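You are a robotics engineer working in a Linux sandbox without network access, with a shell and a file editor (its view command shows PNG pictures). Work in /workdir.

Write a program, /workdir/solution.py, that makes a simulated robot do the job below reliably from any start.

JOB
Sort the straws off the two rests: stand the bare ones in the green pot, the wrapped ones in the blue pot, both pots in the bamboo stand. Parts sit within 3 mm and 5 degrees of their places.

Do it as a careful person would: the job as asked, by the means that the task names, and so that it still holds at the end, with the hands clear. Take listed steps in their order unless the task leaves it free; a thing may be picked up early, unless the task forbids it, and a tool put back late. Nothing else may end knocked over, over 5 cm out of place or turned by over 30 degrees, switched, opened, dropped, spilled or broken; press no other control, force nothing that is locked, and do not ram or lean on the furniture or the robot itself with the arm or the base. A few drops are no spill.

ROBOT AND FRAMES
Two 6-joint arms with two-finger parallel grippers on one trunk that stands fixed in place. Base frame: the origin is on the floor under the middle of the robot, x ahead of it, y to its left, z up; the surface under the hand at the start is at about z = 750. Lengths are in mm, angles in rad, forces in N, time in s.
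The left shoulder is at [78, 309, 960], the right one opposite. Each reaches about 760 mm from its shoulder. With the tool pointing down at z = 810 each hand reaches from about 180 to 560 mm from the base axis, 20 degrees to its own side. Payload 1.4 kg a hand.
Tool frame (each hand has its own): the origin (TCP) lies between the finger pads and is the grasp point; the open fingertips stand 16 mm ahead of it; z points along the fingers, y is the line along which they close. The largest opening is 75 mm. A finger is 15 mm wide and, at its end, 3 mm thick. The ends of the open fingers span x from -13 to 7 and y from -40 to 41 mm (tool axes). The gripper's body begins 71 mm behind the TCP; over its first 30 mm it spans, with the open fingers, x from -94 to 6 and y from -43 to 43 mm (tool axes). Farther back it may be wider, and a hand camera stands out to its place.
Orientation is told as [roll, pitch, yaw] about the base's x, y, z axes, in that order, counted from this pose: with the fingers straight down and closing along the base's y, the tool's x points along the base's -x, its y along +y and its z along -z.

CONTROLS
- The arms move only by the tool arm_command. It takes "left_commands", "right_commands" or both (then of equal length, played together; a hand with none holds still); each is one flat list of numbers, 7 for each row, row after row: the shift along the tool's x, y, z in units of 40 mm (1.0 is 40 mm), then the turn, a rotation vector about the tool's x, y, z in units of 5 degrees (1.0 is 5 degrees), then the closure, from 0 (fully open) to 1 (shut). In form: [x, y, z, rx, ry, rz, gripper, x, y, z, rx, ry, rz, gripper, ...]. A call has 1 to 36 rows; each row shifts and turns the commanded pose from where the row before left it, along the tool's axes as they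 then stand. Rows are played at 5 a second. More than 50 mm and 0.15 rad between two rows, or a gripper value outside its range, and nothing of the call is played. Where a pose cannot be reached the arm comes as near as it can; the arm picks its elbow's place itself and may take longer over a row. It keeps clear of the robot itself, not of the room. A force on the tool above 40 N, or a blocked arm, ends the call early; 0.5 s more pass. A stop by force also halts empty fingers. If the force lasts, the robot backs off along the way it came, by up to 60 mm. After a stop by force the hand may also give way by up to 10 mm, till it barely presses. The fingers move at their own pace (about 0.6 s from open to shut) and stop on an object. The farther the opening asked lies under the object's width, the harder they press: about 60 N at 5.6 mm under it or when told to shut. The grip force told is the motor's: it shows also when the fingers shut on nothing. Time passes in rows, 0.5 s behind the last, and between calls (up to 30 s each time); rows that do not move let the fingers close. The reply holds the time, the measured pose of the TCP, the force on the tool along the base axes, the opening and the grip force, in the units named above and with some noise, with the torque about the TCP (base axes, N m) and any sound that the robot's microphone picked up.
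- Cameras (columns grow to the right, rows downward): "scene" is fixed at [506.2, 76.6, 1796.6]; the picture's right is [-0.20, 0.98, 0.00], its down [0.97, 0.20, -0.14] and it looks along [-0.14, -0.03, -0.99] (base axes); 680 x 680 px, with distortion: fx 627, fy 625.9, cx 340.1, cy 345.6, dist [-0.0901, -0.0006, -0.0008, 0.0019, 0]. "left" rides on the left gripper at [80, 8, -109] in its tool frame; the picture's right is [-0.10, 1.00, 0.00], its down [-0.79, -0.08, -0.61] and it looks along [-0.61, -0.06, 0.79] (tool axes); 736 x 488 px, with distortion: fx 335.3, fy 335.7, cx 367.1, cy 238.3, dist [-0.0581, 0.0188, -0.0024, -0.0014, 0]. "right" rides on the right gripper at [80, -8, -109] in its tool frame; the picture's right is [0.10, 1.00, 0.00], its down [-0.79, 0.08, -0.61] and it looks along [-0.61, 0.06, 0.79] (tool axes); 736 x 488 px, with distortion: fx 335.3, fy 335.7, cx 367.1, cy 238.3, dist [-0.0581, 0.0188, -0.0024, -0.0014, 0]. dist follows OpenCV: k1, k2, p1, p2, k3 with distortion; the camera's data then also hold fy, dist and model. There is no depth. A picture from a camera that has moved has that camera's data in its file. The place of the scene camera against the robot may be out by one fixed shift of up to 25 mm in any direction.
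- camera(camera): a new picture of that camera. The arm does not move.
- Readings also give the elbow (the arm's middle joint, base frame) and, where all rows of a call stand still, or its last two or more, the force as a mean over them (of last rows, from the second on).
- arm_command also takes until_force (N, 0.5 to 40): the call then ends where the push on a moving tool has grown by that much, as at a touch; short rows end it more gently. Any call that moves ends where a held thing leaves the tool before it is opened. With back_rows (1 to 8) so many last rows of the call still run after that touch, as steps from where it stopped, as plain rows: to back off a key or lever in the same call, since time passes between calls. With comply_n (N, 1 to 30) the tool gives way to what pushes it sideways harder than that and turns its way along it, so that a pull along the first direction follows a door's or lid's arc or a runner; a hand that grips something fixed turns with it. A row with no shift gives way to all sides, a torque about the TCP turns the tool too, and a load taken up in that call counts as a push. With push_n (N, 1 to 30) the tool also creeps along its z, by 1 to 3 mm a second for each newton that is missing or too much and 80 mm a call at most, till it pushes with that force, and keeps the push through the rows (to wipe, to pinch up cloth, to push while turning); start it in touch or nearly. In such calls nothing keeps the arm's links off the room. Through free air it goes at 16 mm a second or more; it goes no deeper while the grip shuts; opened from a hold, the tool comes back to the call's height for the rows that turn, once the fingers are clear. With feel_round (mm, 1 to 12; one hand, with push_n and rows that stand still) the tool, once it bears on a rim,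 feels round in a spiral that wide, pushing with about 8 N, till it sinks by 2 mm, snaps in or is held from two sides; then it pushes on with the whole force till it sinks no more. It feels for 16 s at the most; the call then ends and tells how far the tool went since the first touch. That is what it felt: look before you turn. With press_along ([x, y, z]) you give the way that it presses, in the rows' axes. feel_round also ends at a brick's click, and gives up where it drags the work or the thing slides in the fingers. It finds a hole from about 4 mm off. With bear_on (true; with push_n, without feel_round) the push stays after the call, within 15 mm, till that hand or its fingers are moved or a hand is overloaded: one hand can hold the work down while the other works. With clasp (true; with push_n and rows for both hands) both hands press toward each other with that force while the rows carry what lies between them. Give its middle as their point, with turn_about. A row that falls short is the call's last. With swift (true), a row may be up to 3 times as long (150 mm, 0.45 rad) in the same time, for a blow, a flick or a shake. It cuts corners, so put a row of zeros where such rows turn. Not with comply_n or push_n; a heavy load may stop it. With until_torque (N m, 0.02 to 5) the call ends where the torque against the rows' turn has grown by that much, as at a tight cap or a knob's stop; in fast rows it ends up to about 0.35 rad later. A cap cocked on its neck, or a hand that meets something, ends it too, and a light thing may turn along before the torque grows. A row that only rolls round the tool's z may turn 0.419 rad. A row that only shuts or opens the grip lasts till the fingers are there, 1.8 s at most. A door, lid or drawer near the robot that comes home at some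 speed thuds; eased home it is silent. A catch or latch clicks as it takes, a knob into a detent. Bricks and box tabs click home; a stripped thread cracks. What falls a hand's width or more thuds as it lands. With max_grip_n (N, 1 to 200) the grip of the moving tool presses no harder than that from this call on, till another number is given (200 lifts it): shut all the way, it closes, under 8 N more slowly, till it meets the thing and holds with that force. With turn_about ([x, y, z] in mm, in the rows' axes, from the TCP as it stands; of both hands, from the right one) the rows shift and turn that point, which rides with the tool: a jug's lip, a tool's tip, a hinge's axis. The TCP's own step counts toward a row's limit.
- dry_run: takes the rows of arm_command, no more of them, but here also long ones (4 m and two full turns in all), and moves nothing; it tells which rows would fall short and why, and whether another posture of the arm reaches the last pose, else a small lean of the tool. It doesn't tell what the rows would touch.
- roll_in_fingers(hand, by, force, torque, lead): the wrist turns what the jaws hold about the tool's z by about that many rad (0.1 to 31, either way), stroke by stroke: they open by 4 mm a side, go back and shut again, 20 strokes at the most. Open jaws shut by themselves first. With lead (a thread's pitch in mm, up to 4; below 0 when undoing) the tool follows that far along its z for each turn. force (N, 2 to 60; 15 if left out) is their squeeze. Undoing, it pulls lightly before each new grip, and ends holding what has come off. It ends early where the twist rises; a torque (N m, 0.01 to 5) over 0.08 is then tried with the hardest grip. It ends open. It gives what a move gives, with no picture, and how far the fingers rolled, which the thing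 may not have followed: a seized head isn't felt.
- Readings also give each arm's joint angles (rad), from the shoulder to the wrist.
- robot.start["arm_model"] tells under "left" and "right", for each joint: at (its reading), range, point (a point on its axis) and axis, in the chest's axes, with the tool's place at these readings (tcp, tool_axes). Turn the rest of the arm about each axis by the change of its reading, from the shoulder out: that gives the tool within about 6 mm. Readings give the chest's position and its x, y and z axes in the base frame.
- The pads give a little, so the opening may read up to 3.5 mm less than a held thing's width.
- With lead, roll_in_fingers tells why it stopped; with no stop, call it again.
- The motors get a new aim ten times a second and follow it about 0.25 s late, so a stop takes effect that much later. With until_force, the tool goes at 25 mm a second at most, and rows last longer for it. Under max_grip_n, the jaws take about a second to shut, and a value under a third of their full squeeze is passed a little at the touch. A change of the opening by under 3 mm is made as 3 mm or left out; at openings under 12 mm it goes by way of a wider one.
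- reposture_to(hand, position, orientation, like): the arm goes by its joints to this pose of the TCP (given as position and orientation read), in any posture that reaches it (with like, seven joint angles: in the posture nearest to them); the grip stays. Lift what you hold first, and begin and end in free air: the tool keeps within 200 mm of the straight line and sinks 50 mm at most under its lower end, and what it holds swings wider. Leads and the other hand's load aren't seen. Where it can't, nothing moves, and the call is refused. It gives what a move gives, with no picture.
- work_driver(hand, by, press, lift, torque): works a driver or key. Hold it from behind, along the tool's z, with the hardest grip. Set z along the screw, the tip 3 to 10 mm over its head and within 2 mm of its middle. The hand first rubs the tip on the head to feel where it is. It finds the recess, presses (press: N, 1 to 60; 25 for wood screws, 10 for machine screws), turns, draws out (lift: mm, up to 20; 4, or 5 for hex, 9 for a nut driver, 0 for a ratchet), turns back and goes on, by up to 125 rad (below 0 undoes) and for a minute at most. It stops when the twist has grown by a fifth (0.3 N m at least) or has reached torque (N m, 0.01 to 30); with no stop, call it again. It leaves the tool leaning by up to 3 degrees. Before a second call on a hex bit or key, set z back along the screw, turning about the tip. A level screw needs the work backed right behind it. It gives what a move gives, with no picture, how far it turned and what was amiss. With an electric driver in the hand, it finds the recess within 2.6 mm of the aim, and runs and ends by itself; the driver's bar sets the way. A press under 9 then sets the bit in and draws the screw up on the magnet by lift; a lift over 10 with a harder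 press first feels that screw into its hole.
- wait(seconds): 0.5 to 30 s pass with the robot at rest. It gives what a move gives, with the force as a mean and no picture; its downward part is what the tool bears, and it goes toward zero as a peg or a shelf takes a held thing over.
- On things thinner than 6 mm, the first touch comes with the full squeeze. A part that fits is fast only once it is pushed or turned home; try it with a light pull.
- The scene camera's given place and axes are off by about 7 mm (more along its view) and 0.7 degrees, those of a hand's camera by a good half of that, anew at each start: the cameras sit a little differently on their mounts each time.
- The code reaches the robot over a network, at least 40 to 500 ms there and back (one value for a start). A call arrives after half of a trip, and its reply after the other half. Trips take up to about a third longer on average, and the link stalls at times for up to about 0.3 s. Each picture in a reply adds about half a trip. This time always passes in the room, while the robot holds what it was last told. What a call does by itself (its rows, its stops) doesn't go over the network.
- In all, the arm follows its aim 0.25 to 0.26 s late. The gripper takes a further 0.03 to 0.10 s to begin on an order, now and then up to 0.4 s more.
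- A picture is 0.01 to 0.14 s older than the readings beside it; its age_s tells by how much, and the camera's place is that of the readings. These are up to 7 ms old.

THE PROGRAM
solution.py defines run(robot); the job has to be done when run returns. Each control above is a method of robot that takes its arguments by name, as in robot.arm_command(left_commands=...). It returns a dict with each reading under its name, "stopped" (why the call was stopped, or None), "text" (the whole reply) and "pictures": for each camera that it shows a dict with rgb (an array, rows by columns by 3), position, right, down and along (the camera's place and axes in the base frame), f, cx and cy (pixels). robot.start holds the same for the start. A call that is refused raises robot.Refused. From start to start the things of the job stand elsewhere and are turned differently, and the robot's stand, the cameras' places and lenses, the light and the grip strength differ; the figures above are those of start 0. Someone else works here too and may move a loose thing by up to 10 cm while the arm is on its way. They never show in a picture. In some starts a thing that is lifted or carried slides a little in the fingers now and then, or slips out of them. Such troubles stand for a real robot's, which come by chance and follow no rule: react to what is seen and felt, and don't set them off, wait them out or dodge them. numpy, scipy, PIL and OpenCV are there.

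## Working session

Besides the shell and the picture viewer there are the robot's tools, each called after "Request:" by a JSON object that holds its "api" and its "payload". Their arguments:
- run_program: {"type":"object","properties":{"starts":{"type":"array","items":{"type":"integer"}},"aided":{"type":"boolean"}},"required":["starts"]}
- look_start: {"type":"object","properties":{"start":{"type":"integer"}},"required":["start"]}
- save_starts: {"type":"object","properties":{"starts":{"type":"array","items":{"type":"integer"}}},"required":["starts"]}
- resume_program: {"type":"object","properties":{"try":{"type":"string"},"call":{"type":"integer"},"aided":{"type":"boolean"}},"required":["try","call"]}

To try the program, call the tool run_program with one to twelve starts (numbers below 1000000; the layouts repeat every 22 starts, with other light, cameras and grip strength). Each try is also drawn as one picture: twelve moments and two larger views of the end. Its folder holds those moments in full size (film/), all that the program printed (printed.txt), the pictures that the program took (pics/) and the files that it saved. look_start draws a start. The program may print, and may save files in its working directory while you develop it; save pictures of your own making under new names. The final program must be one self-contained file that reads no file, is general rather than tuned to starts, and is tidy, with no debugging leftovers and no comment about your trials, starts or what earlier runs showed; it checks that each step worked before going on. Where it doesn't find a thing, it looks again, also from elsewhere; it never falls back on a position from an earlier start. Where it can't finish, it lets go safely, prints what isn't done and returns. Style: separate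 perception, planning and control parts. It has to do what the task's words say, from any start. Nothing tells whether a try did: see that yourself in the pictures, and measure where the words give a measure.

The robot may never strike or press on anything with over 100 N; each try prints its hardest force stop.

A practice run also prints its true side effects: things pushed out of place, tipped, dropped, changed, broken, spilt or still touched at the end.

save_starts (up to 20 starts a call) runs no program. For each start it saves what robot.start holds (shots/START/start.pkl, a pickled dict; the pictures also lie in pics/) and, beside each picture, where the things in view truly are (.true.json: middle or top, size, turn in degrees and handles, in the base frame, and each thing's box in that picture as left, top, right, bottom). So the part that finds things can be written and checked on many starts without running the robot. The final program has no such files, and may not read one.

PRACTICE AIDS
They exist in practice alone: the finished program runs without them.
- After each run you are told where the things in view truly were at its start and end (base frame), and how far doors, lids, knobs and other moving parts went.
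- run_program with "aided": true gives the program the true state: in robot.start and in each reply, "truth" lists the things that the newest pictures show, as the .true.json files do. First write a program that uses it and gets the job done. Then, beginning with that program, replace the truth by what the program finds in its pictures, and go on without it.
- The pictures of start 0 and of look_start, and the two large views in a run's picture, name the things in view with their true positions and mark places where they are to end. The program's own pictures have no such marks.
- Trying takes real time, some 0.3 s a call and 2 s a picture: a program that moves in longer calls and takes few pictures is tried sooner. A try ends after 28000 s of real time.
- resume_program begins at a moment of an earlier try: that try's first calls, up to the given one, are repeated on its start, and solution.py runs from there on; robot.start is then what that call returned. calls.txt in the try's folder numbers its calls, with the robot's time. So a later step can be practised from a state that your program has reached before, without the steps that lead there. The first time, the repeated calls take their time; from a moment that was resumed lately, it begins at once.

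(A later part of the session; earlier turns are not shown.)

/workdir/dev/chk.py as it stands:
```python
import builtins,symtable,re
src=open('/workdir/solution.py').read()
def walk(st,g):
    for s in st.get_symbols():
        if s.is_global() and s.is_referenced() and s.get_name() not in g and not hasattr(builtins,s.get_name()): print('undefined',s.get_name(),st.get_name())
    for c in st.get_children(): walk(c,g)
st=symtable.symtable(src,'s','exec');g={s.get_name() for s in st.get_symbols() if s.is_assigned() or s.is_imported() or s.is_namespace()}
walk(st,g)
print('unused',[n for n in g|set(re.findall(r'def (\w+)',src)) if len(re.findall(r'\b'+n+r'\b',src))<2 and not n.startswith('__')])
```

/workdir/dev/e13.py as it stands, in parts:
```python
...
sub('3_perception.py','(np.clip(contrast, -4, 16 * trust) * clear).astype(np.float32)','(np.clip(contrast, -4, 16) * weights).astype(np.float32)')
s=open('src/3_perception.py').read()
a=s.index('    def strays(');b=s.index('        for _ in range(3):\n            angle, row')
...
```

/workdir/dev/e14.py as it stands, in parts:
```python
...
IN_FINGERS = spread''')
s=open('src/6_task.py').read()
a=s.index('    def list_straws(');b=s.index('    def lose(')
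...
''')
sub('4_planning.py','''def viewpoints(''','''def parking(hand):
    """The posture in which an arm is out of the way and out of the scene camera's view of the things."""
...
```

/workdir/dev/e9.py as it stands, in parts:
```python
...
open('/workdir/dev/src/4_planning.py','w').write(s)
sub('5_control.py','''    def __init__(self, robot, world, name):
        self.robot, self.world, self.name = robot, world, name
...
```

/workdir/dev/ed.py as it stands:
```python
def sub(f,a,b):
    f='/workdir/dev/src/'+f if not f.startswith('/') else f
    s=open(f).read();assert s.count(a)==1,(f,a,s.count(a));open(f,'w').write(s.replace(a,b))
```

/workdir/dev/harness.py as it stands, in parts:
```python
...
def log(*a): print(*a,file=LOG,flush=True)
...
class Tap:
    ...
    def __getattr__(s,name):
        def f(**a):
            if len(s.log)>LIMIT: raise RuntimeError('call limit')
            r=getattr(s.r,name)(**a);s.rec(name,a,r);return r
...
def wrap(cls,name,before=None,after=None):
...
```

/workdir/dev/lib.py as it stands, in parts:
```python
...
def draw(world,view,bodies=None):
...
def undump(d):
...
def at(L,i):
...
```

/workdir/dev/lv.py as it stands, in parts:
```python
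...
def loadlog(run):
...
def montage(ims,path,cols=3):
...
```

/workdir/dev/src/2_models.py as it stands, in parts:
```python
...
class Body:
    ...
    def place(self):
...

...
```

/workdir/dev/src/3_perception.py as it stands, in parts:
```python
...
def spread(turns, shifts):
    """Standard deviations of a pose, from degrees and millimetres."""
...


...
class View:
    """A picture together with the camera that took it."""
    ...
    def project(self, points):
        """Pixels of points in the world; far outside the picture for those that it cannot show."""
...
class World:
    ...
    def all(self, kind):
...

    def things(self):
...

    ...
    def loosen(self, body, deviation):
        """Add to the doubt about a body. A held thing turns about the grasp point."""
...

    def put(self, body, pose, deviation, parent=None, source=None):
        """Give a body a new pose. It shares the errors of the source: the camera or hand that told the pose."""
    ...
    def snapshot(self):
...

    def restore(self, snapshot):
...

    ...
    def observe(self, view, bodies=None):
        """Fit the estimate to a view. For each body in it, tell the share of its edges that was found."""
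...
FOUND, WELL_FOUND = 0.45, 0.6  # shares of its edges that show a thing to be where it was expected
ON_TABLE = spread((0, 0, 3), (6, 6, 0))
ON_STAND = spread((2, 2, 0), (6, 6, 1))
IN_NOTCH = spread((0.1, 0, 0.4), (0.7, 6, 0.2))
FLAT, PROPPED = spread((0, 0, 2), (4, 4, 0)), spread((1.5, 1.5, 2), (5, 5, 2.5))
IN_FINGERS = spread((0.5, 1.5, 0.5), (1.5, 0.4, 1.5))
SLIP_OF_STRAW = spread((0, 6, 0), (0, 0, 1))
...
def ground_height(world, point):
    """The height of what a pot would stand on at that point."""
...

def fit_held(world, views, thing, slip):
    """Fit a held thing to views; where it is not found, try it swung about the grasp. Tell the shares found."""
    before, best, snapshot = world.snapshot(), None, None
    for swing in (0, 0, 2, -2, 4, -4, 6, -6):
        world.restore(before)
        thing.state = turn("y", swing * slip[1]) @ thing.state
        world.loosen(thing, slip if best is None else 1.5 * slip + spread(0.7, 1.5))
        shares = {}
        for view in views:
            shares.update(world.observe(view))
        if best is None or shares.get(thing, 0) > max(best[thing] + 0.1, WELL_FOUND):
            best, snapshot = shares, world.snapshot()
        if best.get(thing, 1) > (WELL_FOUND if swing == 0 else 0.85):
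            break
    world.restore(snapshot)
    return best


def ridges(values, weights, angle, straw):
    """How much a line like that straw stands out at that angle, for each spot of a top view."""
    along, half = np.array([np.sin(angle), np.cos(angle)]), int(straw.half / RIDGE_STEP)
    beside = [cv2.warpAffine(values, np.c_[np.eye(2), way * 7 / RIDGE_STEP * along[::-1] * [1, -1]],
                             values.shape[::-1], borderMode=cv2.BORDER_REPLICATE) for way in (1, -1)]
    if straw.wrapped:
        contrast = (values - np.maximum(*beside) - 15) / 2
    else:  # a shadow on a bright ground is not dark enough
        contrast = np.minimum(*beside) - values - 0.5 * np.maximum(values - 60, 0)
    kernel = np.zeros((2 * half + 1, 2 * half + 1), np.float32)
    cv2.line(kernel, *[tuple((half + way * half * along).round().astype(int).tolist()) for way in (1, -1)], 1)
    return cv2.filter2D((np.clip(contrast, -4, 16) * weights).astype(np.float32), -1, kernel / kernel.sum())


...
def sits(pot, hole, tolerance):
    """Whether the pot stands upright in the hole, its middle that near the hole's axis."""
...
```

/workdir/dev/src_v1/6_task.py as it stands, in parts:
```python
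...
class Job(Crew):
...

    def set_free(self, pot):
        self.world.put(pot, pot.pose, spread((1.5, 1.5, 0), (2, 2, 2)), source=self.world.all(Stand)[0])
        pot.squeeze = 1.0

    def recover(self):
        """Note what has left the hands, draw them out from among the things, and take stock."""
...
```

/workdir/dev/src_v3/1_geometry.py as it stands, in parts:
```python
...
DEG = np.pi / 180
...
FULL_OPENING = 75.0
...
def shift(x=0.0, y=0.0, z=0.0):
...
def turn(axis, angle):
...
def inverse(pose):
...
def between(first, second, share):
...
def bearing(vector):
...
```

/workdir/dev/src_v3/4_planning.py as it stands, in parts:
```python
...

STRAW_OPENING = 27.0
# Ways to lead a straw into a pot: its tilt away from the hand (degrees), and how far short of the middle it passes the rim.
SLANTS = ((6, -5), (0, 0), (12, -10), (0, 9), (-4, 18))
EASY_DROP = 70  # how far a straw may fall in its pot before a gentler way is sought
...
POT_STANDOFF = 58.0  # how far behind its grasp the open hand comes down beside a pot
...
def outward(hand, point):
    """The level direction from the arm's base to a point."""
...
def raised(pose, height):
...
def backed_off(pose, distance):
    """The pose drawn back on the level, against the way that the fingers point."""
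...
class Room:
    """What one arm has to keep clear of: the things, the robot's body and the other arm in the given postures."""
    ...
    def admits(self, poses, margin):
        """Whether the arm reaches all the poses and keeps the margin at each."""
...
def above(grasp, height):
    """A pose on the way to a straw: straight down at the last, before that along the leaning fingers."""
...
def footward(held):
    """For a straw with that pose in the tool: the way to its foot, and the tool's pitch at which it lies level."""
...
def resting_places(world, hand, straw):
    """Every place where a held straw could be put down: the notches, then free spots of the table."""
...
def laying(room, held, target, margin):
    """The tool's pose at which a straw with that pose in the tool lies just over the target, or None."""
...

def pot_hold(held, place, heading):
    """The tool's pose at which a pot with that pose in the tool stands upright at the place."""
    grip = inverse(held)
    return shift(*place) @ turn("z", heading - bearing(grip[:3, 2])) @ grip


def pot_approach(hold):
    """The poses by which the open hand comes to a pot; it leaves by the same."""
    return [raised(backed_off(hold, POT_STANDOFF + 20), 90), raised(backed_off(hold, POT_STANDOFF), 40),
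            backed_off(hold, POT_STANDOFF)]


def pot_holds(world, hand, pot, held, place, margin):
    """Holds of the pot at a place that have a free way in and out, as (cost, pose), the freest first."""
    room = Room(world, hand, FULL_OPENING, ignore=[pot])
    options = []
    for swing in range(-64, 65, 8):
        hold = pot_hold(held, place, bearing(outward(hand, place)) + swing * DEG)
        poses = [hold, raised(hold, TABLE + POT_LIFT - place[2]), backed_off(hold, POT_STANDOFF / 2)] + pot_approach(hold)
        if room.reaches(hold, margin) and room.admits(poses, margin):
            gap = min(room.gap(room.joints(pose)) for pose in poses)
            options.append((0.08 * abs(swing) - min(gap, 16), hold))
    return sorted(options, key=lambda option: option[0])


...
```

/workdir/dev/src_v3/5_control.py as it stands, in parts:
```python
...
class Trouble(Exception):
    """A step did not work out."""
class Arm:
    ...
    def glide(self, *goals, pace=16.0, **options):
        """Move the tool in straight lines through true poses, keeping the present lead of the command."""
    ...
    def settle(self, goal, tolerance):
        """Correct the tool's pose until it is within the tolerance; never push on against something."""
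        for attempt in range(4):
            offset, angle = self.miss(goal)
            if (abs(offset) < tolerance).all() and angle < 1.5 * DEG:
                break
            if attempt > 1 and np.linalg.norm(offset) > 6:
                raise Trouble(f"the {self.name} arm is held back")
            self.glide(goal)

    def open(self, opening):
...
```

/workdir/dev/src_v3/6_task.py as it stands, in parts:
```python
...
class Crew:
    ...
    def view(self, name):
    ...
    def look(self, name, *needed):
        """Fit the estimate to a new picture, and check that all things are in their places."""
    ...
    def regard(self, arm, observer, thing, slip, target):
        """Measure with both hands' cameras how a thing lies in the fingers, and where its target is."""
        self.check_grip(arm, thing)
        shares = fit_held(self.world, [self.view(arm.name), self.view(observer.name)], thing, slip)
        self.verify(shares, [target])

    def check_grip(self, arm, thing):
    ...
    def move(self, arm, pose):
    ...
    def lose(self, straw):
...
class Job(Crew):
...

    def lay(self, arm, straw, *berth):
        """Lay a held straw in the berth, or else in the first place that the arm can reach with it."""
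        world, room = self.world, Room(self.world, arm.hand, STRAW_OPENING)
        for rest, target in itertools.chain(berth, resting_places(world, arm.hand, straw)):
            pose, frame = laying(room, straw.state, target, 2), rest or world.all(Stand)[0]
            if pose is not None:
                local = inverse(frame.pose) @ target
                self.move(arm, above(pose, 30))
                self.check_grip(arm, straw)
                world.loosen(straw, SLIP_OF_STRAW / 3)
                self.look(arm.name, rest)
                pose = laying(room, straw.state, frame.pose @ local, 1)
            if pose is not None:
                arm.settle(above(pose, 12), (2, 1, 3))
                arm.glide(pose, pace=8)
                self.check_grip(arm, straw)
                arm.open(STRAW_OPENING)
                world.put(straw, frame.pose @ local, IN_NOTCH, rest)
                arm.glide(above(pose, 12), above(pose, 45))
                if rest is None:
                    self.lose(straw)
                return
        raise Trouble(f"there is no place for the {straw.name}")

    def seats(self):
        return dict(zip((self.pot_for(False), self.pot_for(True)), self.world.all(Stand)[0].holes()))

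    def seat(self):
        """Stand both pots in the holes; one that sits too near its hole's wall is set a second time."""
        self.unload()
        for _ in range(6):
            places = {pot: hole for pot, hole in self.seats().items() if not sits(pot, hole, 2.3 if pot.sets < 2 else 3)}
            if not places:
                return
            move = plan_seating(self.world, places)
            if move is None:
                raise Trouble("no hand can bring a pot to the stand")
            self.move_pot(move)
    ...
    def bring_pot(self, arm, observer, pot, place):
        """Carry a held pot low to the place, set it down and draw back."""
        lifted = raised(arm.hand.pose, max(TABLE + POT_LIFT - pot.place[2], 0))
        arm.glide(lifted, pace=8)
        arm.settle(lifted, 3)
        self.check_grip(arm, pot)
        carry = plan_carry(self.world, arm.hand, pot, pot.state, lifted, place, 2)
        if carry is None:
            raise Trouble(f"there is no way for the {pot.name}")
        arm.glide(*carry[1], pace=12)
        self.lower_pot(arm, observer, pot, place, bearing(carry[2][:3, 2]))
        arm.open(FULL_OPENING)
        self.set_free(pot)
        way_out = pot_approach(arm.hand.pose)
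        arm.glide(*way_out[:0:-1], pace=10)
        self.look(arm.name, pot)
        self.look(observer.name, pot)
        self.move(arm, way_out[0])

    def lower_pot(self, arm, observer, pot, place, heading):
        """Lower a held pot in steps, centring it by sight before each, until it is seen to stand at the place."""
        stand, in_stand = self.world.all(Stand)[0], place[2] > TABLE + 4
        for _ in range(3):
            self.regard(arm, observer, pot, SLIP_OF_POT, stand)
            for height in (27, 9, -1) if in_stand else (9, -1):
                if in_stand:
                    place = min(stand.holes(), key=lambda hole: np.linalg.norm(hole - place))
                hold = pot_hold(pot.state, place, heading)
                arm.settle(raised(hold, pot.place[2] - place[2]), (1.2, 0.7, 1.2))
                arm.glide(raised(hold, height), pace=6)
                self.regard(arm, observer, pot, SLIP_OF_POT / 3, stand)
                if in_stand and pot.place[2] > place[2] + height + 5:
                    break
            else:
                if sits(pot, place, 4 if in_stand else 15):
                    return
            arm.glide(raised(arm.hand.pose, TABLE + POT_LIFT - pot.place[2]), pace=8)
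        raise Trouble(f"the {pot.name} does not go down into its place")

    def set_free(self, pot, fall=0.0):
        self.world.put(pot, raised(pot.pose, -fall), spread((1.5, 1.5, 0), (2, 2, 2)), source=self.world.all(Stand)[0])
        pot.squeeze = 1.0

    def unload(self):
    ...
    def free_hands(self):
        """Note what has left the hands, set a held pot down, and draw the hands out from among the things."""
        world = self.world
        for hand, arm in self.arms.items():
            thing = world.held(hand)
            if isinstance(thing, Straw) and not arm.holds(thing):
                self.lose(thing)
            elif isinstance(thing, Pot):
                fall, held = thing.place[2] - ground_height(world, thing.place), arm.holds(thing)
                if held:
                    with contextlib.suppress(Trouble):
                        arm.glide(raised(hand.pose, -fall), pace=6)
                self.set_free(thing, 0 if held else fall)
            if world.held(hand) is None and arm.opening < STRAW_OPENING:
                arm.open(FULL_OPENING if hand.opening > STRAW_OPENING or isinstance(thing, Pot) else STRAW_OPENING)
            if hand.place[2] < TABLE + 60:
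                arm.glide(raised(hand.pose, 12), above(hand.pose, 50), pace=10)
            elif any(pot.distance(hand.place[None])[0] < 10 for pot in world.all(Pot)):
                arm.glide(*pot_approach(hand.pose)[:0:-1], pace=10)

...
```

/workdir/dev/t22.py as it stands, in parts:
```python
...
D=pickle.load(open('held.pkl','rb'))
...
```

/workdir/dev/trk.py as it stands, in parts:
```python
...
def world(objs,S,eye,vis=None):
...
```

```bash
cd /workdir/dev; python - <<'E'
from ed import sub
s=open('src/3_perception.py').read()
a=s.index('def fit_held');b=s.index('def ridges')
s=s[:a]+'''def fit_held(world, own, other, thing, slip):
    """Fit a held thing to the views of its own and the other hand. Tell the shares found.

    It is sought as it was, then as if it had slid a little, then swung ever farther about the grasp.
    """
    before, axis, best = world.snapshot(), thing.axis, (-np.inf, None, None)
    wide = 1.5 * slip + spread(0.7, 1.5)
    trials = [(0, slip / 4, (own, other)), (0, slip, (own, other)), (0, slip, (other, own)), (0, wide, (own, other))]
    for swing, doubt, views in trials + [(swing, wide, (other, own)) for swing in (2, -2, 4, -4, -6)]:
        world.restore(before)
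        thing.state = turn("y", swing * slip[1]) @ thing.state
        world.loosen(thing, doubt)
        shares = {view: world.observe(view) for view in views}
        turned = np.arccos(min(thing.axis @ axis, 1))
        score = (shares[own].get(thing, FOUND) + 2 * shares[other].get(thing, FOUND)) / 3 - 0.5 * turned
        if score > best[0] + 0.04:
            best = score, {**shares[own], **shares[other]}, world.snapshot()
        if best[0] > (0.85 if doubt is not wide else WELL_FOUND):
            break
    world.restore(best[2])
    return best[1]


'''+s[b:]
open('src/3_perception.py','w').write(s)
sub('6_task.py',"fit_held(self.world, [self.view(arm.name), self.view(observer.name)], thing, slip)","fit_held(self.world, self.view(arm.name), self.view(observer.name), thing, slip)")
E
cat > t23.py <<'E'
from t22 import *
kind=sys.argv[1];R=[];rng=np.random.default_rng(1);t0=time.process_time()
for k,o in enumerate(D):
    if kind not in o[2]: continue
    row=[k]
    for pert in (0,rng.choice([-1,1])*rng.uniform(2,10),rng.choice([-1,1])*rng.uniform(10,28)):
        w=undump(o[3]);V=views(w,o);s=next(t for t in w.things() if isinstance(t.parent,Hand));l0=footward(s.state)[1]
        s.state=turn('y',pert*DEG)@s.state
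        sh=fit_held(w,*V,s,SLIP_OF_STRAW)
        row+=[pert,sh.get(s,-1),(footward(s.state)[1]-l0)/DEG]
    R.append(row)
R=np.array(R)
print(kind,len(R),time.process_time()-t0);print(np.percentile(R[:,[2,3,5,6,8,9]],[0,2,5,10,25,50,75,95,98,100],axis=0))
for r in R:
    if abs(r[3])>2.5 or abs(r[6]-r[3])>3 or abs(r[9]-r[3])>3: print(D[int(r[0])][:2],r.round(1))
E
(OMP_NUM_THREADS=1 OPENBLAS_NUM_THREADS=1 python t23.py wrapped > o1.txt & OMP_NUM_THREADS=1 OPENBLAS_NUM_THREADS=1 python t23.py bare > o2.txt; wait); cat o1.txt o2.txt
```

```text
Still running in the background as job /tmp/bash_jobs.1000/5a884561f3a2 (pid 4876).
```

```bash
cd /workdir/dev; python - <<'E'
from ed import sub
sub('4_planning.py','''def pot_hold(held, place, heading):
    """The tool's pose at which a pot with that pose in the tool stands upright at the place."""
    grip = inverse(held)
    return shift(*place) @ turn("z", heading - bearing(grip[:3, 2])) @ grip


def pot_approach(hold):
    """The poses by which the open hand comes to a pot; it leaves by the same."""
    return [raised(backed_off(hold, POT_STANDOFF + 20), 90), raised(backed_off(hold, POT_STANDOFF), 40),
            backed_off(hold, POT_STANDOFF)]

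''','''def pot_hold(held, place, heading, tip=0.0):
    """The tool's pose at which a pot with that pose in the tool stands at the place, upright or tipped forward."""
    grip = inverse(held)
    return shift(*place) @ turn("z", heading) @ turn("y", tip) @ turn("z", -bearing(grip[:3, 2])) @ grip


def pot_approach(hold):
    """The poses by which the open hand comes to a pot; it leaves by the first two."""
    return [raised(backed_off(hold, POT_STANDOFF + 20), 90), raised(backed_off(hold, POT_STANDOFF), 40),
            backed_off(hold, POT_STANDOFF)]


def pot_setting(room, held, place, heading):
    """The hold that sets a pot down. If it has slid so that the hand would come too low, it is tipped a little."""
    holds = [pot_hold(held, place, heading, tip * DEG) for tip in range(9)]
    return next((hold for margin in (3, 1) for hold in holds
                 if room.admits([between(hold, pot_approach(hold)[1], share) for share in (0, 0.2, 0.5)], margin)), holds[0])

''')
sub('4_planning.py','''        hold = pot_hold(held, place, bearing(outward(hand, place)) + swing * DEG)
''','''        heading = bearing(outward(hand, place)) + swing * DEG
        hold = pot_setting(room, held, place, heading) if pot.parent is hand else pot_hold(held, place, heading)
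''')
sub('4_planning.py','''STRAW_OPENING = 27.0
''','''STRAW_OPENING = 27.0
PLAIN_LEAN = 12 * DEG  # the pitch of the fingers in an easy grasp of a lying straw
''')
sub('6_task.py','''        arm.open(FULL_OPENING)
        self.set_free(pot)
        way_out = pot_approach(arm.hand.pose)
        arm.glide(*way_out[:0:-1], pace=10)
''','''        arm.open(FULL_OPENING)
        self.set_free(pot)
        way_out = pot_approach(arm.hand.pose)
        arm.glide(way_out[1], pace=8)
''')
sub('6_task.py','''                hold = pot_hold(pot.state, place, heading)
''','''                hold = pot_setting(Room(self.world, arm.hand, FULL_OPENING), pot.state, place, heading)
''')
sub('6_task.py','''                if in_stand and pot.place[2] > place[2] + height + 5:
                    break
            else:
                if sits(pot, place, 4 if in_stand else 15):
                    return
''','''                if in_stand and pot.place[2] > place[2] + height + 8:
                    break
            else:
                if np.linalg.norm(pot.place - place) < (8 if in_stand else 15):
                    return
''')
sub('6_task.py','''    def set_free(self, pot, fall=0.0):
        self.world.put(pot, raised(pot.pose, -fall), spread((1.5, 1.5, 0), (2, 2, 2)), source=self.world.all(Stand)[0])
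        pot.squeeze = 1.0
''','''    def set_free(self, pot):
        upright = shift(*pot.place[:2], ground_height(self.world, pot.place))
        self.world.put(pot, upright, SET_DOWN, source=self.world.all(Stand)[0])
        pot.squeeze = 1.0
''')
sub('3_perception.py','''ON_STAND = spread((2, 2, 0), (6, 6, 1))
''','''ON_STAND = spread((2, 2, 0), (6, 6, 1))
SET_DOWN = spread((1.5, 1.5, 0), 2)
''')
sub('6_task.py','''                fall, held = thing.place[2] - ground_height(world, thing.place), arm.holds(thing)
                if held:
                    with contextlib.suppress(Trouble):
                        arm.glide(raised(hand.pose, -fall), pace=6)
                self.set_free(thing, 0 if held else fall)
''','''                if arm.holds(thing):
                    with contextlib.suppress(Trouble):
                        arm.glide(raised(hand.pose, ground_height(world, thing.place) - thing.place[2]), pace=6)
                self.set_free(thing)
''')
sub('6_task.py','''arm.glide(*pot_approach(hand.pose)[:0:-1], pace=10)''','''arm.glide(pot_approach(hand.pose)[1], pace=8)''')
s=open('src/6_task.py').read()
a=s.index('    def lay(self');b=s.index('    def seats(self')
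s=s[:a]+'''    def lay(self, arm, straw, *berth):
        """Lay a held straw in the berth, or else in the first place that the arm can reach with it.

        One that lies so badly in the fingers that there is no such place is left to swing level as it touches down.
        """
        for swing in (0, PLAIN_LEAN - footward(straw.state)[1]):
            straw.state = turn("y", swing) @ straw.state
            places = itertools.chain(berth, resting_places(self.world, arm.hand, straw))
            if any(self.lay_at(arm, straw, *place) for place in places):
                return
        raise Trouble(f"there is no place for the {straw.name}")

    def lay_at(self, arm, straw, rest, target):
        """Lay a held straw on a rest or, with none, on the table. Tell whether the arm could reach the target."""
        world, room = self.world, Room(self.world, arm.hand, STRAW_OPENING)
        pose, frame = laying(room, straw.state, target, 2), rest or world.all(Stand)[0]
        if pose is None:
            return False
        local = inverse(frame.pose) @ target
        self.move(arm, above(pose, 30))
        self.check_grip(arm, straw)
        world.loosen(straw, SLIP_OF_STRAW / 3)
        self.look(arm.name, rest)
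        pose = laying(room, straw.state, frame.pose @ local, 1)
        if pose is None:
            return False
        arm.settle(above(pose, 12), (2, 1, 3))
        arm.glide(pose, pace=8)
        self.check_grip(arm, straw)
        arm.open(STRAW_OPENING)
        world.put(straw, frame.pose @ local, IN_NOTCH, rest)
        arm.glide(above(pose, 12), above(pose, 45))
        if rest is None:
            self.lose(straw)
        return True

'''+s[b:]
open('src/6_task.py','w').write(s)
sub('5_control.py',"np.linalg.norm(offset) > 6:","np.linalg.norm(offset) > 8:")
E
cat o1.txt o2.txt
```

```text
wrapped 134 379.488077038
[[  0.6   -2.85   0.61  -3.21   0.5  -15.25]
 [  0.61  -1.78   0.64  -2.35   0.66  -2.73]
 [  0.7   -1.01   0.72  -1.48   0.72  -1.12]
 [  0.75  -0.61   0.75  -0.97   0.75  -0.61]
 [  0.83  -0.3    0.82  -0.5    0.81  -0.34]
 [  0.9   -0.05   0.92  -0.02   0.9   -0.01]
 [  1.     0.23   1.     0.41   1.     0.38]
 [  1.     0.9    1.     2.23   1.     2.26]
 [  1.     3.24   1.     4.19   1.     5.19]
 [  1.     5.23   1.     6.31   1.     8.42]]
('009_start28', 285) [ 55.    0.    0.6   5.2  -6.2   0.7   4.8 -18.3   0.8   5.5]
('009_start33', 418) [109.    0.    0.9  -2.9   7.4   0.7   2.9 -26.5   0.9  -2.7]
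('009_start39', 384) [179.    0.    0.7  -1.3  -4.5   0.6  -2.1 -20.4   0.5 -15.3]
('009_start39', 398) [180.    0.    1.   -2.8  -8.2   1.   -3.2  24.2   0.9  -2.7]
('009_start42', 205) [201.    0.    0.8   3.    6.    0.8   3.4  11.4   0.8   3.7]
('009_start42', 274) [210.    0.    1.    0.2   5.2   1.    0.8 -26.9   0.5 -11.8]
('010_start50', 239) [273.    0.    1.    4.8  -8.3   1.    4.3 -20.9   1.    5.2]
('010_start51', 256) [315.    0.    0.8  -0.3   4.5   0.7   6.3  10.4   0.7   8.4]
('010_start54', 276) [347.    0.    0.9  -2.6   5.1   0.9  -2.2 -16.1   0.8  -2.5]
('010_start61', 206) [436.    0.    0.7   3.7  -5.8   0.9   4.1  19.7   0.8   5.3]
('010_start64', 232) [492.    0.    0.8   0.1   5.2   0.8   3.1  15.4   0.8   1. ]
```

```bash
cd /workdir/dev; cat o2.txt
```

```text
bare 193 847.630307332
[[  0.35  -5.38   0.33 -11.25   0.21 -20.18]
 [  0.46  -2.16   0.49  -5.75   0.49  -5.73]
 [  0.57  -1.31   0.56  -2.58   0.57  -1.65]
 [  0.67  -0.67   0.67  -1.74   0.67  -0.96]
 [  0.82  -0.26   0.82  -0.56   0.83  -0.32]
 [  0.93  -0.04   0.93  -0.05   0.95  -0.07]
 [  1.     0.16   1.     0.52   1.     0.32]
 [  1.     1.46   1.     2.13   1.     1.62]
 [  1.     2.93   1.     3.5    1.     3.05]
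 [  1.     9.65   1.    10.06   1.    10.25]]
('009_start23', 43) [ 0.   0.   1.   3.  -9.6  1.   3.  12.6  1.   3.4]
('009_start28', 124) [ 42.    0.    0.9   9.6  -2.7   0.9  10.1 -25.4   0.9  10.2]
('009_start28', 146) [ 46.    0.    0.4   1.3  -7.1   0.5  -5.7 -24.5   0.6  -5.7]
('009_start33', 630) [130.    0.    0.3  -2.1  -4.5   0.3  -4.5 -20.4   0.2 -18.8]
('009_start35', 164) [145.    0.    0.6  -1.4   5.2   0.6   2.7 -26.9   0.5  -9.5]
('009_start35', 183) [147.    0.    0.6  -1.7   7.1   0.6   3.7 -16.9   0.6  -2.1]
('009_start39', 157) [171.    0.    0.6   3.8  -8.3   0.3 -11.2 -20.9   0.2 -20.2]
('010_start49', 90) [225.    0.    1.    6.8  -5.3   1.    7.  -18.3   1.    7. ]
('010_start49', 132) [229.    0.    0.6  -5.4   5.1   0.5  -7.  -16.1   0.5  -6. ]
('010_start49', 147) [231.    0.    0.6   2.9   7.    0.6   3.5  12.1   0.6   4.2]
('010_start49', 162) [233.    0.    0.4  -1.7   6.9   0.6  -9.6  10.6   0.4   0.7]
('010_start54', 103) [335.    0.    1.   -3.4  -8.5   1.   -3.6  27.6   1.   -3.5]
('010_start55', 181) [377.    0.    0.6   1.4  -6.5   0.5  -6.3  17.6   0.6   2.1]
('010_start57', 88) [390.    0.    1.   -2.5   7.8   1.   -2.2 -17.1   1.   -3.2]
('010_start61', 172) [433.    0.    0.7  -4.2   9.6   0.6   6.5 -27.4   0.7  -3.4]
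```

```bash
cd /workdir/dev; sed -i 's/if score > best\[0\] + 0.04:/if score > best[0] + 0.08:/' src/3_perception.py; cat > t24.py <<'E'
from lib import *
ims=[]
for a in sys.argv[1:]:
    run,i=a.split(':');i=int(i)
    L=loadlog(run);w,v=at(L,i)
    c2,p2=next(iter(L[i+1]['pictures'].items()));v2=View(p2,w.cameras[c2])
    s=next(t for t in w.things() if isinstance(t.parent,Hand));l0=footward(s.state)[1]
    sh=fit_held(w,v,v2,s,SLIP_OF_STRAW);print(a,sh.get(s),(footward(s.state)[1]-l0)/DEG)
    c=v2.project(s.place).round().astype(int);im=draw(w,v2,[s]);raw=v2.lens['rgb'][:,:,::-1]
    x0=np.clip(c[0]-90,0,736-180);y0=np.clip(c[1]-120,0,488-240)
    ims.append(cv2.resize(np.hstack([raw[y0:y0+240,x0:x0+180],im[y0:y0+240,x0:x0+180]]),None,fx=2,fy=2,interpolation=cv2.INTER_CUBIC));del L
montage(ims,'/workdir/view/a.png',2)
E
python t24.py 010_start49:132 009_start39:157 010_start61:172 009_start28:146
```

```text
010_start49:132 0.5714285714285714 -5.373105436916884
009_start39:157 0.4166666666666667 0.126746278494303
010_start61:172 0.6 -3.1231206874329924
009_start28:146 0.4 1.302727537757288
```

View /workdir/view/a.png

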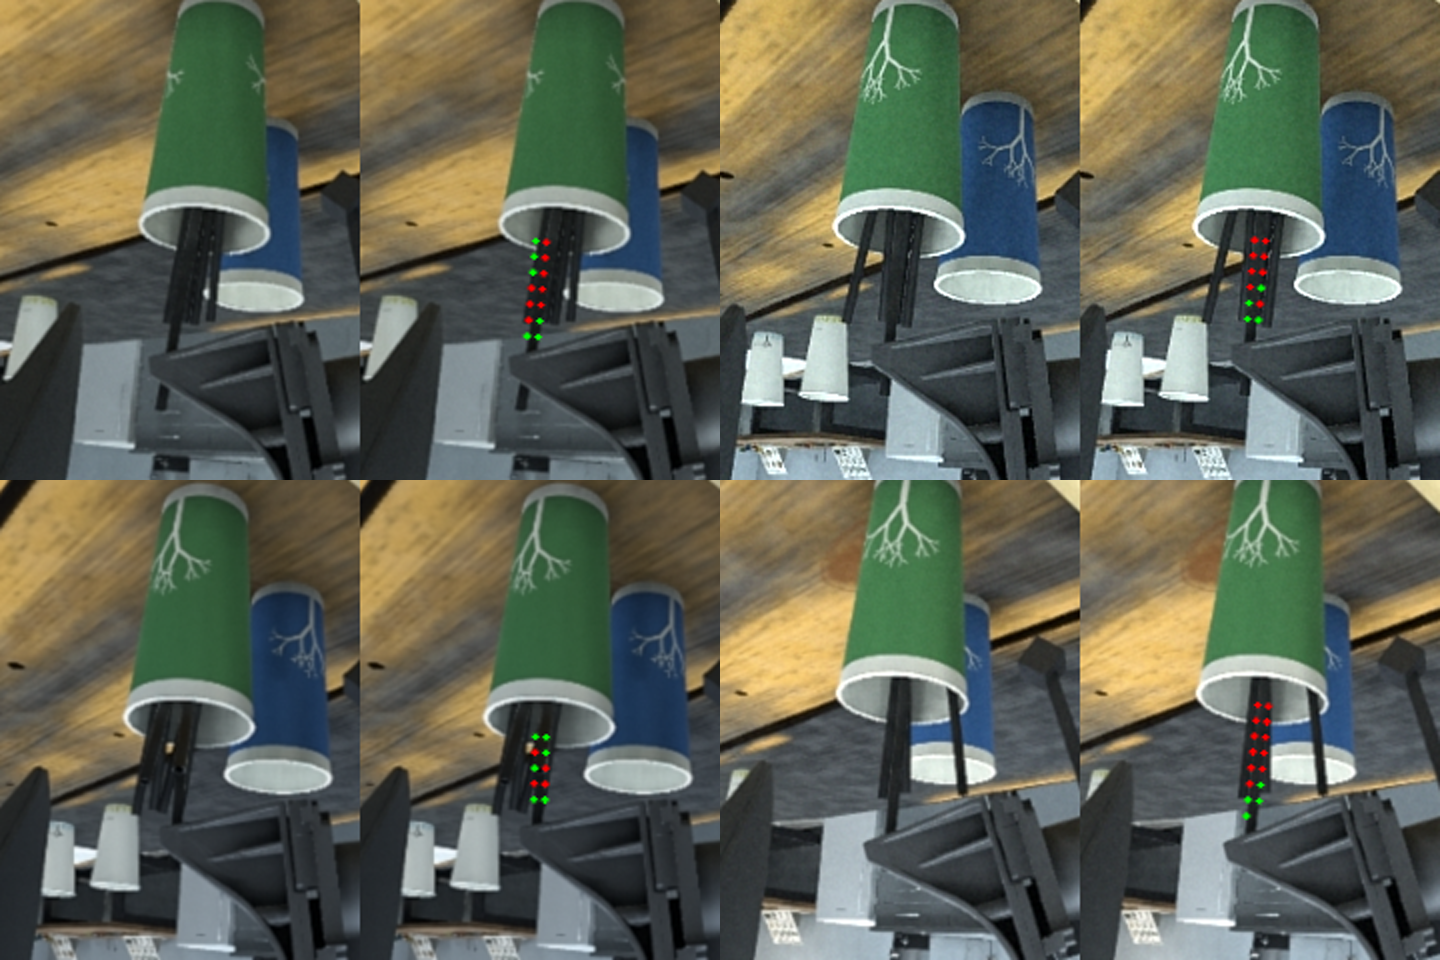

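```bash
cd /workdir/dev; cat build.py; cat > inj1.py <<'E'
def inject(tap):
    rng=np.random.default_rng(int(abs(tap.start['left_position'][0]*10)))
    st=dict(take=0,sort=0,pot=0,drop=None)
    drops={int(rng.integers(1,6)):rng.uniform(0.0,0.35),int(rng.integers(9,13)):rng.uniform(0.0,0.35)}
    def taken(s,r,arm,*a):
        st['take']+=1
        if st['take'] in drops: st['drop']=(arm,drops[st['take']])
    wrap(Job,'take_straw',after=taken)
    def arm_command(**a):
        send=lambda **b:Tap.__getattr__(tap,'arm_command')(**b)
        if st['drop'] and st['drop'][0].name+'_commands' in a:
            arm,f=st['drop'];st['drop']=None;key=arm.name+'_commands'
            rows=np.array(a[key]).reshape(-1,7);k=max(1,int(f*len(rows)));g=rows[0,6]
            r=send(**{key:[float(x) for x in rows[:k].ravel()]})
            log('INJECT drop',len(tap.log),r[arm.name+'_position'])
            send(**{key:[0,0,0,0,0,0,0.7]*3});r=dict(send(**{key:[0,0,0,0,0,0,float(g)]*5}));r['stopped']='injected slip';return r
        return send(**a)
    tap.arm_command=arm_command
    def nudge(b,size,ang):
        a=rng.uniform(0,2*np.pi);d=np.array([np.cos(a),np.sin(a),0])*size
        b.state=shift(*(b.place+d))@turn('z',ang)@shift(*-b.place)@b.state;log('INJECT shift',len(tap.log),b.name,d.round())
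    when=rng.permutation([3,5,7,10])
    def sorting(s,m,p):
        st['sort']+=1
        if st['sort']==when[0] and m.straw.parent is not None: nudge(m.straw.parent,rng.uniform(15,45),rng.uniform(-8,8)*DEG)
        if st['sort']==when[1]: nudge(p,rng.uniform(20,70),0)
    wrap(Job,'sort',before=sorting)
    def moving(s,m):
        st['pot']+=1
        if st['pot']==2: nudge(m.pot,rng.uniform(15,50),0)
    wrap(Job,'move_pot',before=moving)
E
cat harness.py inj1.py > h_inj.py; python build.py h_inj.py; python chk.py
```

```text
import glob,sys
s=''.join(open(f).read() for f in sorted(glob.glob('/workdir/dev/src/*.py')))
s=s.rstrip('\n')+'\n'
for x in sys.argv[1:]: s+='\n\n'+open('/workdir/dev/'+x).read()
open('/workdir/solution.py','w').write(s)
unused ['sys']
```

Request:
{"api": "run_program", "payload": {"starts": [66,68,71,77], "aided": true}}

```text
start 66: the program ran to its end; ended at 913 s after 365 calls; force stops 0; side effects: none; picture: runs/011_start66/film.png
truly, at the start (base frame, mm): green paper pot middle [578.0, -66.0, 824.0], turned 13.0 degrees; bare straw middle [428.0, 243.0, 771.0], turned -88.0 degrees; bare straw middle [418.0, 336.0, 771.0], turned -88.0 degrees; bare straw middle [465.0, -221.0, 771.0], turned -101.0 degrees; bare straw middle [447.0, -312.0, 771.0], turned -101.0 degrees; bare straw middle [420.0, 181.0, 772.0], turned -88.0 degrees; bare straw middle [469.0, -253.0, 771.0], turned -101.0 degrees; bare straw middle [413.0, 273.0, 771.0], turned -88.0 degrees; blue paper pot middle [633.0, 70.0, 824.0], turned -74.0 degrees; sleeved straw middle [425.0, 305.0, 772.0], turned -88.0 degrees; sleeved straw middle [456.0, -346.0, 772.0], turned -101.0 degrees; sleeved straw middle [422.0, 212.0,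 772.0], turned -88.0 degrees; sleeved straw middle [486.0, -194.0, 772.0], turned -101.0 degrees; sleeved straw middle [463.0, -284.0, 772.0], turned -101.0 degrees; straw rest middle [463.0, -268.0, 761.0], turned -101.0 degrees; bamboo stand middle [445.0, 20.0, 765.0], turned -90.0 degrees
truly, at the end (base frame, mm): green paper pot middle [445.0, -43.0, 832.0], turned 11.0 degrees; bare straw middle [458.0, -57.0, 857.0], turned -126.0 degrees; bare straw middle [455.0, -67.0, 861.0], turned -141.0 degrees; bare straw middle [463.0, -51.0, 858.0], turned -58.0 degrees; bare straw middle [456.0, -42.0, 858.0], turned -65.0 degrees; bare straw middle [460.0, -35.0, 857.0], turned -131.0 degrees; bare straw middle [464.0, -41.0, 858.0], turned -72.0 degrees; bare straw middle [462.0, -28.0, 859.0], turned -131.0 degrees; blue paper pot middle [444.0, 82.0, 832.0], turned -65.0 degrees; sleeved straw middle [470.0, 70.0, 871.0], turned -102.0 degrees; sleeved straw middle [435.0, 57.0, 870.0], turned -43.0 degrees; sleeved straw middle [461.0, 63.0, 869.0], turned -101.0 degrees; sleeved straw middle [425.0, 89.0, 866.0], turned -71.0 degrees; sleeved straw middle [443.0, 63.0, 866.0], turned -34.0 degrees; straw rest middle [421.0, 258.0, 761.0], turned -88.0 degrees
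Trouble: the green pot is not where it was
Trouble: the right arm stopped: injected slip
Trouble: a bare straw is out of reach
Trouble: a bare straw is out of reach
Trouble: a bare straw is out of reach
Trouble: the rest is not where it was
Trouble: the left arm stopped: injected slip
Trouble: the blue pot is not where it was
Done.

start 68: the program ran to its end; ended at 1007 s after 434 calls; force stops 0; side effects: none; picture: runs/011_start68/film.png
truly, at the start (base frame, mm): green paper pot middle [569.0, -91.0, 824.0], turned 127.0 degrees; bare straw middle [412.0, 224.0, 771.0], turned -89.0 degrees; bare straw middle [405.0, 317.0, 771.0], turned -89.0 degrees; bare straw middle [485.0, -295.0, 771.0], turned -109.0 degrees; bare straw middle [454.0, -382.0, 771.0], turned -109.0 degrees; bare straw middle [402.0, 162.0, 771.0], turned -89.0 degrees; bare straw middle [484.0, -327.0, 771.0], turned -109.0 degrees; bare straw middle [398.0, 255.0, 771.0], turned -89.0 degrees; blue paper pot middle [627.0, 36.0, 824.0], turned -156.0 degrees; sleeved straw middle [411.0, 286.0, 772.0], turned -89.0 degrees; sleeved straw middle [458.0, -416.0, 772.0], turned -109.0 degrees; sleeved straw middle [405.0, 193.0, 772.0], turned -89.0 degrees; sleeved straw middle [509.0, -270.0, 772.0], turned -109.0 degrees; sleeved straw middle [474.0, -356.0, 772.0], turned -109.0 degrees; straw rest middle [406.0, 239.0, 761.0], turned -89.0 degrees; straw rest middle [476.0, -341.0, 761.0], turned -109.0 degrees
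truly, at the end (base frame, mm): green paper pot middle [395.0, -93.0, 832.0], turned 129.0 degrees; bare straw middle [410.0, -103.0, 857.0], turned -136.0 degrees; bare straw middle [414.0, -109.0, 861.0], turned -125.0 degrees; bare straw middle [412.0, -96.0, 860.0], turned -69.0 degrees; bare straw middle [413.0, -86.0, 858.0], turned -59.0 degrees; bare straw middle [418.0, -92.0, 860.0], turned -53.0 degrees; bare straw middle [399.0, -74.0, 858.0], turned -40.0 degrees; bare straw middle [411.0, -79.0, 858.0], turned -128.0 degrees; blue paper pot middle [397.0, 33.0, 832.0], turned -168.0 degrees; sleeved straw middle [412.0, 35.0, 868.0], turned -133.0 degrees; sleeved straw middle [420.0, 40.0, 869.0], turned -84.0 degrees; sleeved straw middle [409.0, 28.0, 867.0], turned -132.0 degrees; sleeved straw middle [412.0, 43.0, 869.0], turned -89.0 degrees; sleeved straw middle [417.0, 28.0, 867.0], turned -83.0 degrees; straw rest middle [476.0, -341.0, 761.0], turned -110.0 degrees; straw rest middle [406.0, 239.0, 761.0], turned -89.0 degrees
Trouble: the rest is not where it was
Trouble: the left arm stopped: injected slip
Trouble: the green pot is not where it was
Trouble: the right arm stopped: injected slip
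Trouble: the blue pot is not where it was
Trouble: the blue pot cannot be found
Trouble: the blue pot cannot be found
Trouble: the blue pot cannot be found
Not done: the result could not be checked.

start 71: the program ran to its end; ended at 1411 s after 474 calls; force stops 0; side effects: none; picture: runs/011_start71/film.png
truly, at the start (base frame, mm): green paper pot middle [648.0, -75.0, 824.0], turned 127.0 degrees; bare straw middle [545.0, 234.0, 771.0], turned -93.0 degrees; bare straw middle [544.0, 327.0, 771.0], turned -93.0 degrees; bare straw middle [495.0, -295.0, 771.0], turned -96.0 degrees; bare straw middle [485.0, -388.0, 771.0], turned -96.0 degrees; bare straw middle [531.0, 172.0, 771.0], turned -93.0 degrees; bare straw middle [501.0, -327.0, 771.0], turned -96.0 degrees; bare straw middle [532.0, 265.0, 771.0], turned -93.0 degrees; blue paper pot middle [712.0, 56.0, 824.0], turned -99.0 degrees; sleeved straw middle [547.0, 296.0, 772.0], turned -93.0 degrees; sleeved straw middle [497.0, -420.0, 772.0], turned -96.0 degrees; sleeved straw middle [536.0, 203.0, 772.0], turned -93.0 degrees; sleeved straw middle [513.0, -266.0, 772.0], turned -96.0 degrees; sleeved straw middle [499.0, -358.0, 772.0], turned -96.0 degrees; straw rest middle [540.0, 249.0, 761.0], turned -93.0 degrees; straw rest middle [497.0, -342.0, 761.0], turned -96.0 degrees
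truly, at the end (base frame, mm): green paper pot middle [495.0, -93.0, 832.0], turned 98.0 degrees; bare straw middle [704.0, 177.0, 743.0], turned -82.0 degrees; bare straw middle [507.0, -104.0, 856.0], turned -147.0 degrees; bare straw middle [507.0, -77.0, 857.0], turned -103.0 degrees; bare straw middle [513.0, -82.0, 858.0], turned -100.0 degrees; bare straw middle [509.0, -88.0, 859.0], turned -123.0 degrees; bare straw middle [520.0, -97.0, 861.0], turned -109.0 degrees; bare straw middle [515.0, -92.0, 858.0], turned -157.0 degrees; blue paper pot middle [495.0, 33.0, 832.0], turned -110.0 degrees; sleeved straw middle [468.0, 26.0, 871.0], turned -121.0 degrees; sleeved straw middle [510.0, 46.0, 867.0], turned -74.0 degrees; sleeved straw middle [515.0, 40.0, 866.0], turned -178.0 degrees; sleeved straw middle [502.0, 46.0, 867.0], turned -71.0 degrees; sleeved straw middle [503.0, 55.0, 869.0], turned -68.0 degrees; straw rest middle [497.0, -342.0, 761.0], turned -96.0 degrees
Trouble: the rest is not where it was
Trouble: the left arm stopped: injected slip
Trouble: the green pot is out of reach
Trouble: the blue pot is not where it was
Trouble: the grasp of a wrapped straw failed
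Trouble: the grasp of a wrapped straw failed
Trouble: the grasp of a wrapped straw failed
Trouble: the right arm stopped: injected slip
Trouble: the grasp of a wrapped straw failed
Trouble: the grasp of a wrapped straw failed
Trouble: the grasp of a wrapped straw failed
Trouble: the blue pot is not where it was
Done.

start 77: the program ran to its end; ended at 1214 s after 526 calls; force stops 0; side effects: none; picture: runs/011_start77/film.png
truly, at the start (base frame, mm): green paper pot middle [721.0, -92.0, 824.0], turned -155.0 degrees; bare straw middle [522.0, 238.0, 771.0], turned -91.0 degrees; bare straw middle [517.0, 331.0, 771.0], turned -91.0 degrees; bare straw middle [559.0, -223.0, 771.0], turned -88.0 degrees; bare straw middle [562.0, -316.0, 771.0], turned -88.0 degrees; bare straw middle [510.0, 176.0, 771.0], turned -91.0 degrees; bare straw middle [570.0, -254.0, 771.0], turned -88.0 degrees; bare straw middle [508.0, 269.0, 771.0], turned -91.0 degrees; blue paper pot middle [625.0, 57.0, 824.0], turned 56.0 degrees; sleeved straw middle [522.0, 300.0, 772.0], turned -91.0 degrees; sleeved straw middle [578.0, -346.0, 772.0], turned -88.0 degrees; sleeved straw middle [514.0, 207.0, 772.0], turned -91.0 degrees; sleeved straw middle [572.0, -192.0, 772.0], turned -88.0 degrees; sleeved straw middle [571.0, -285.0, 772.0], turned -88.0 degrees; bamboo stand middle [495.0, -30.0, 765.0], turned -90.0 degrees; straw rest middle [516.0, 254.0, 761.0], turned -91.0 degrees
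truly, at the end (base frame, mm): green paper pot middle [494.0, -93.0, 832.0], turned -158.0 degrees; bare straw middle [510.0, -86.0, 857.0], turned -137.0 degrees; bare straw middle [496.0, -73.0, 857.0], turned -137.0 degrees; bare straw middle [506.0, -93.0, 858.0], turned -131.0 degrees; bare straw middle [504.0, -79.0, 859.0], turned -76.0 degrees; bare straw middle [507.0, -73.0, 860.0], turned -139.0 degrees; bare straw middle [504.0, -86.0, 861.0], turned -77.0 degrees; bare straw middle [519.0, -89.0, 861.0], turned -126.0 degrees; blue paper pot middle [493.0, 33.0, 832.0], turned 67.0 degrees; sleeved straw middle [517.0, 26.0, 869.0], turned -82.0 degrees; sleeved straw middle [501.0, 19.0, 866.0], turned -52.0 degrees; sleeved straw middle [516.0, 34.0, 868.0], turned -102.0 degrees; sleeved straw middle [497.0, 13.0, 866.0], turned -38.0 degrees; sleeved straw middle [509.0, 17.0, 867.0], turned -84.0 degrees
Trouble: the right arm stopped: injected slip
Trouble: the green pot is not where it was
Trouble: the rest is not where it was
Trouble: the right arm stopped: injected slip
Trouble: the green pot is out of reach
Trouble: the green pot is out of reach
Trouble: the blue pot is out of reach
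Trouble: the green pot is not where it was
Done.
```

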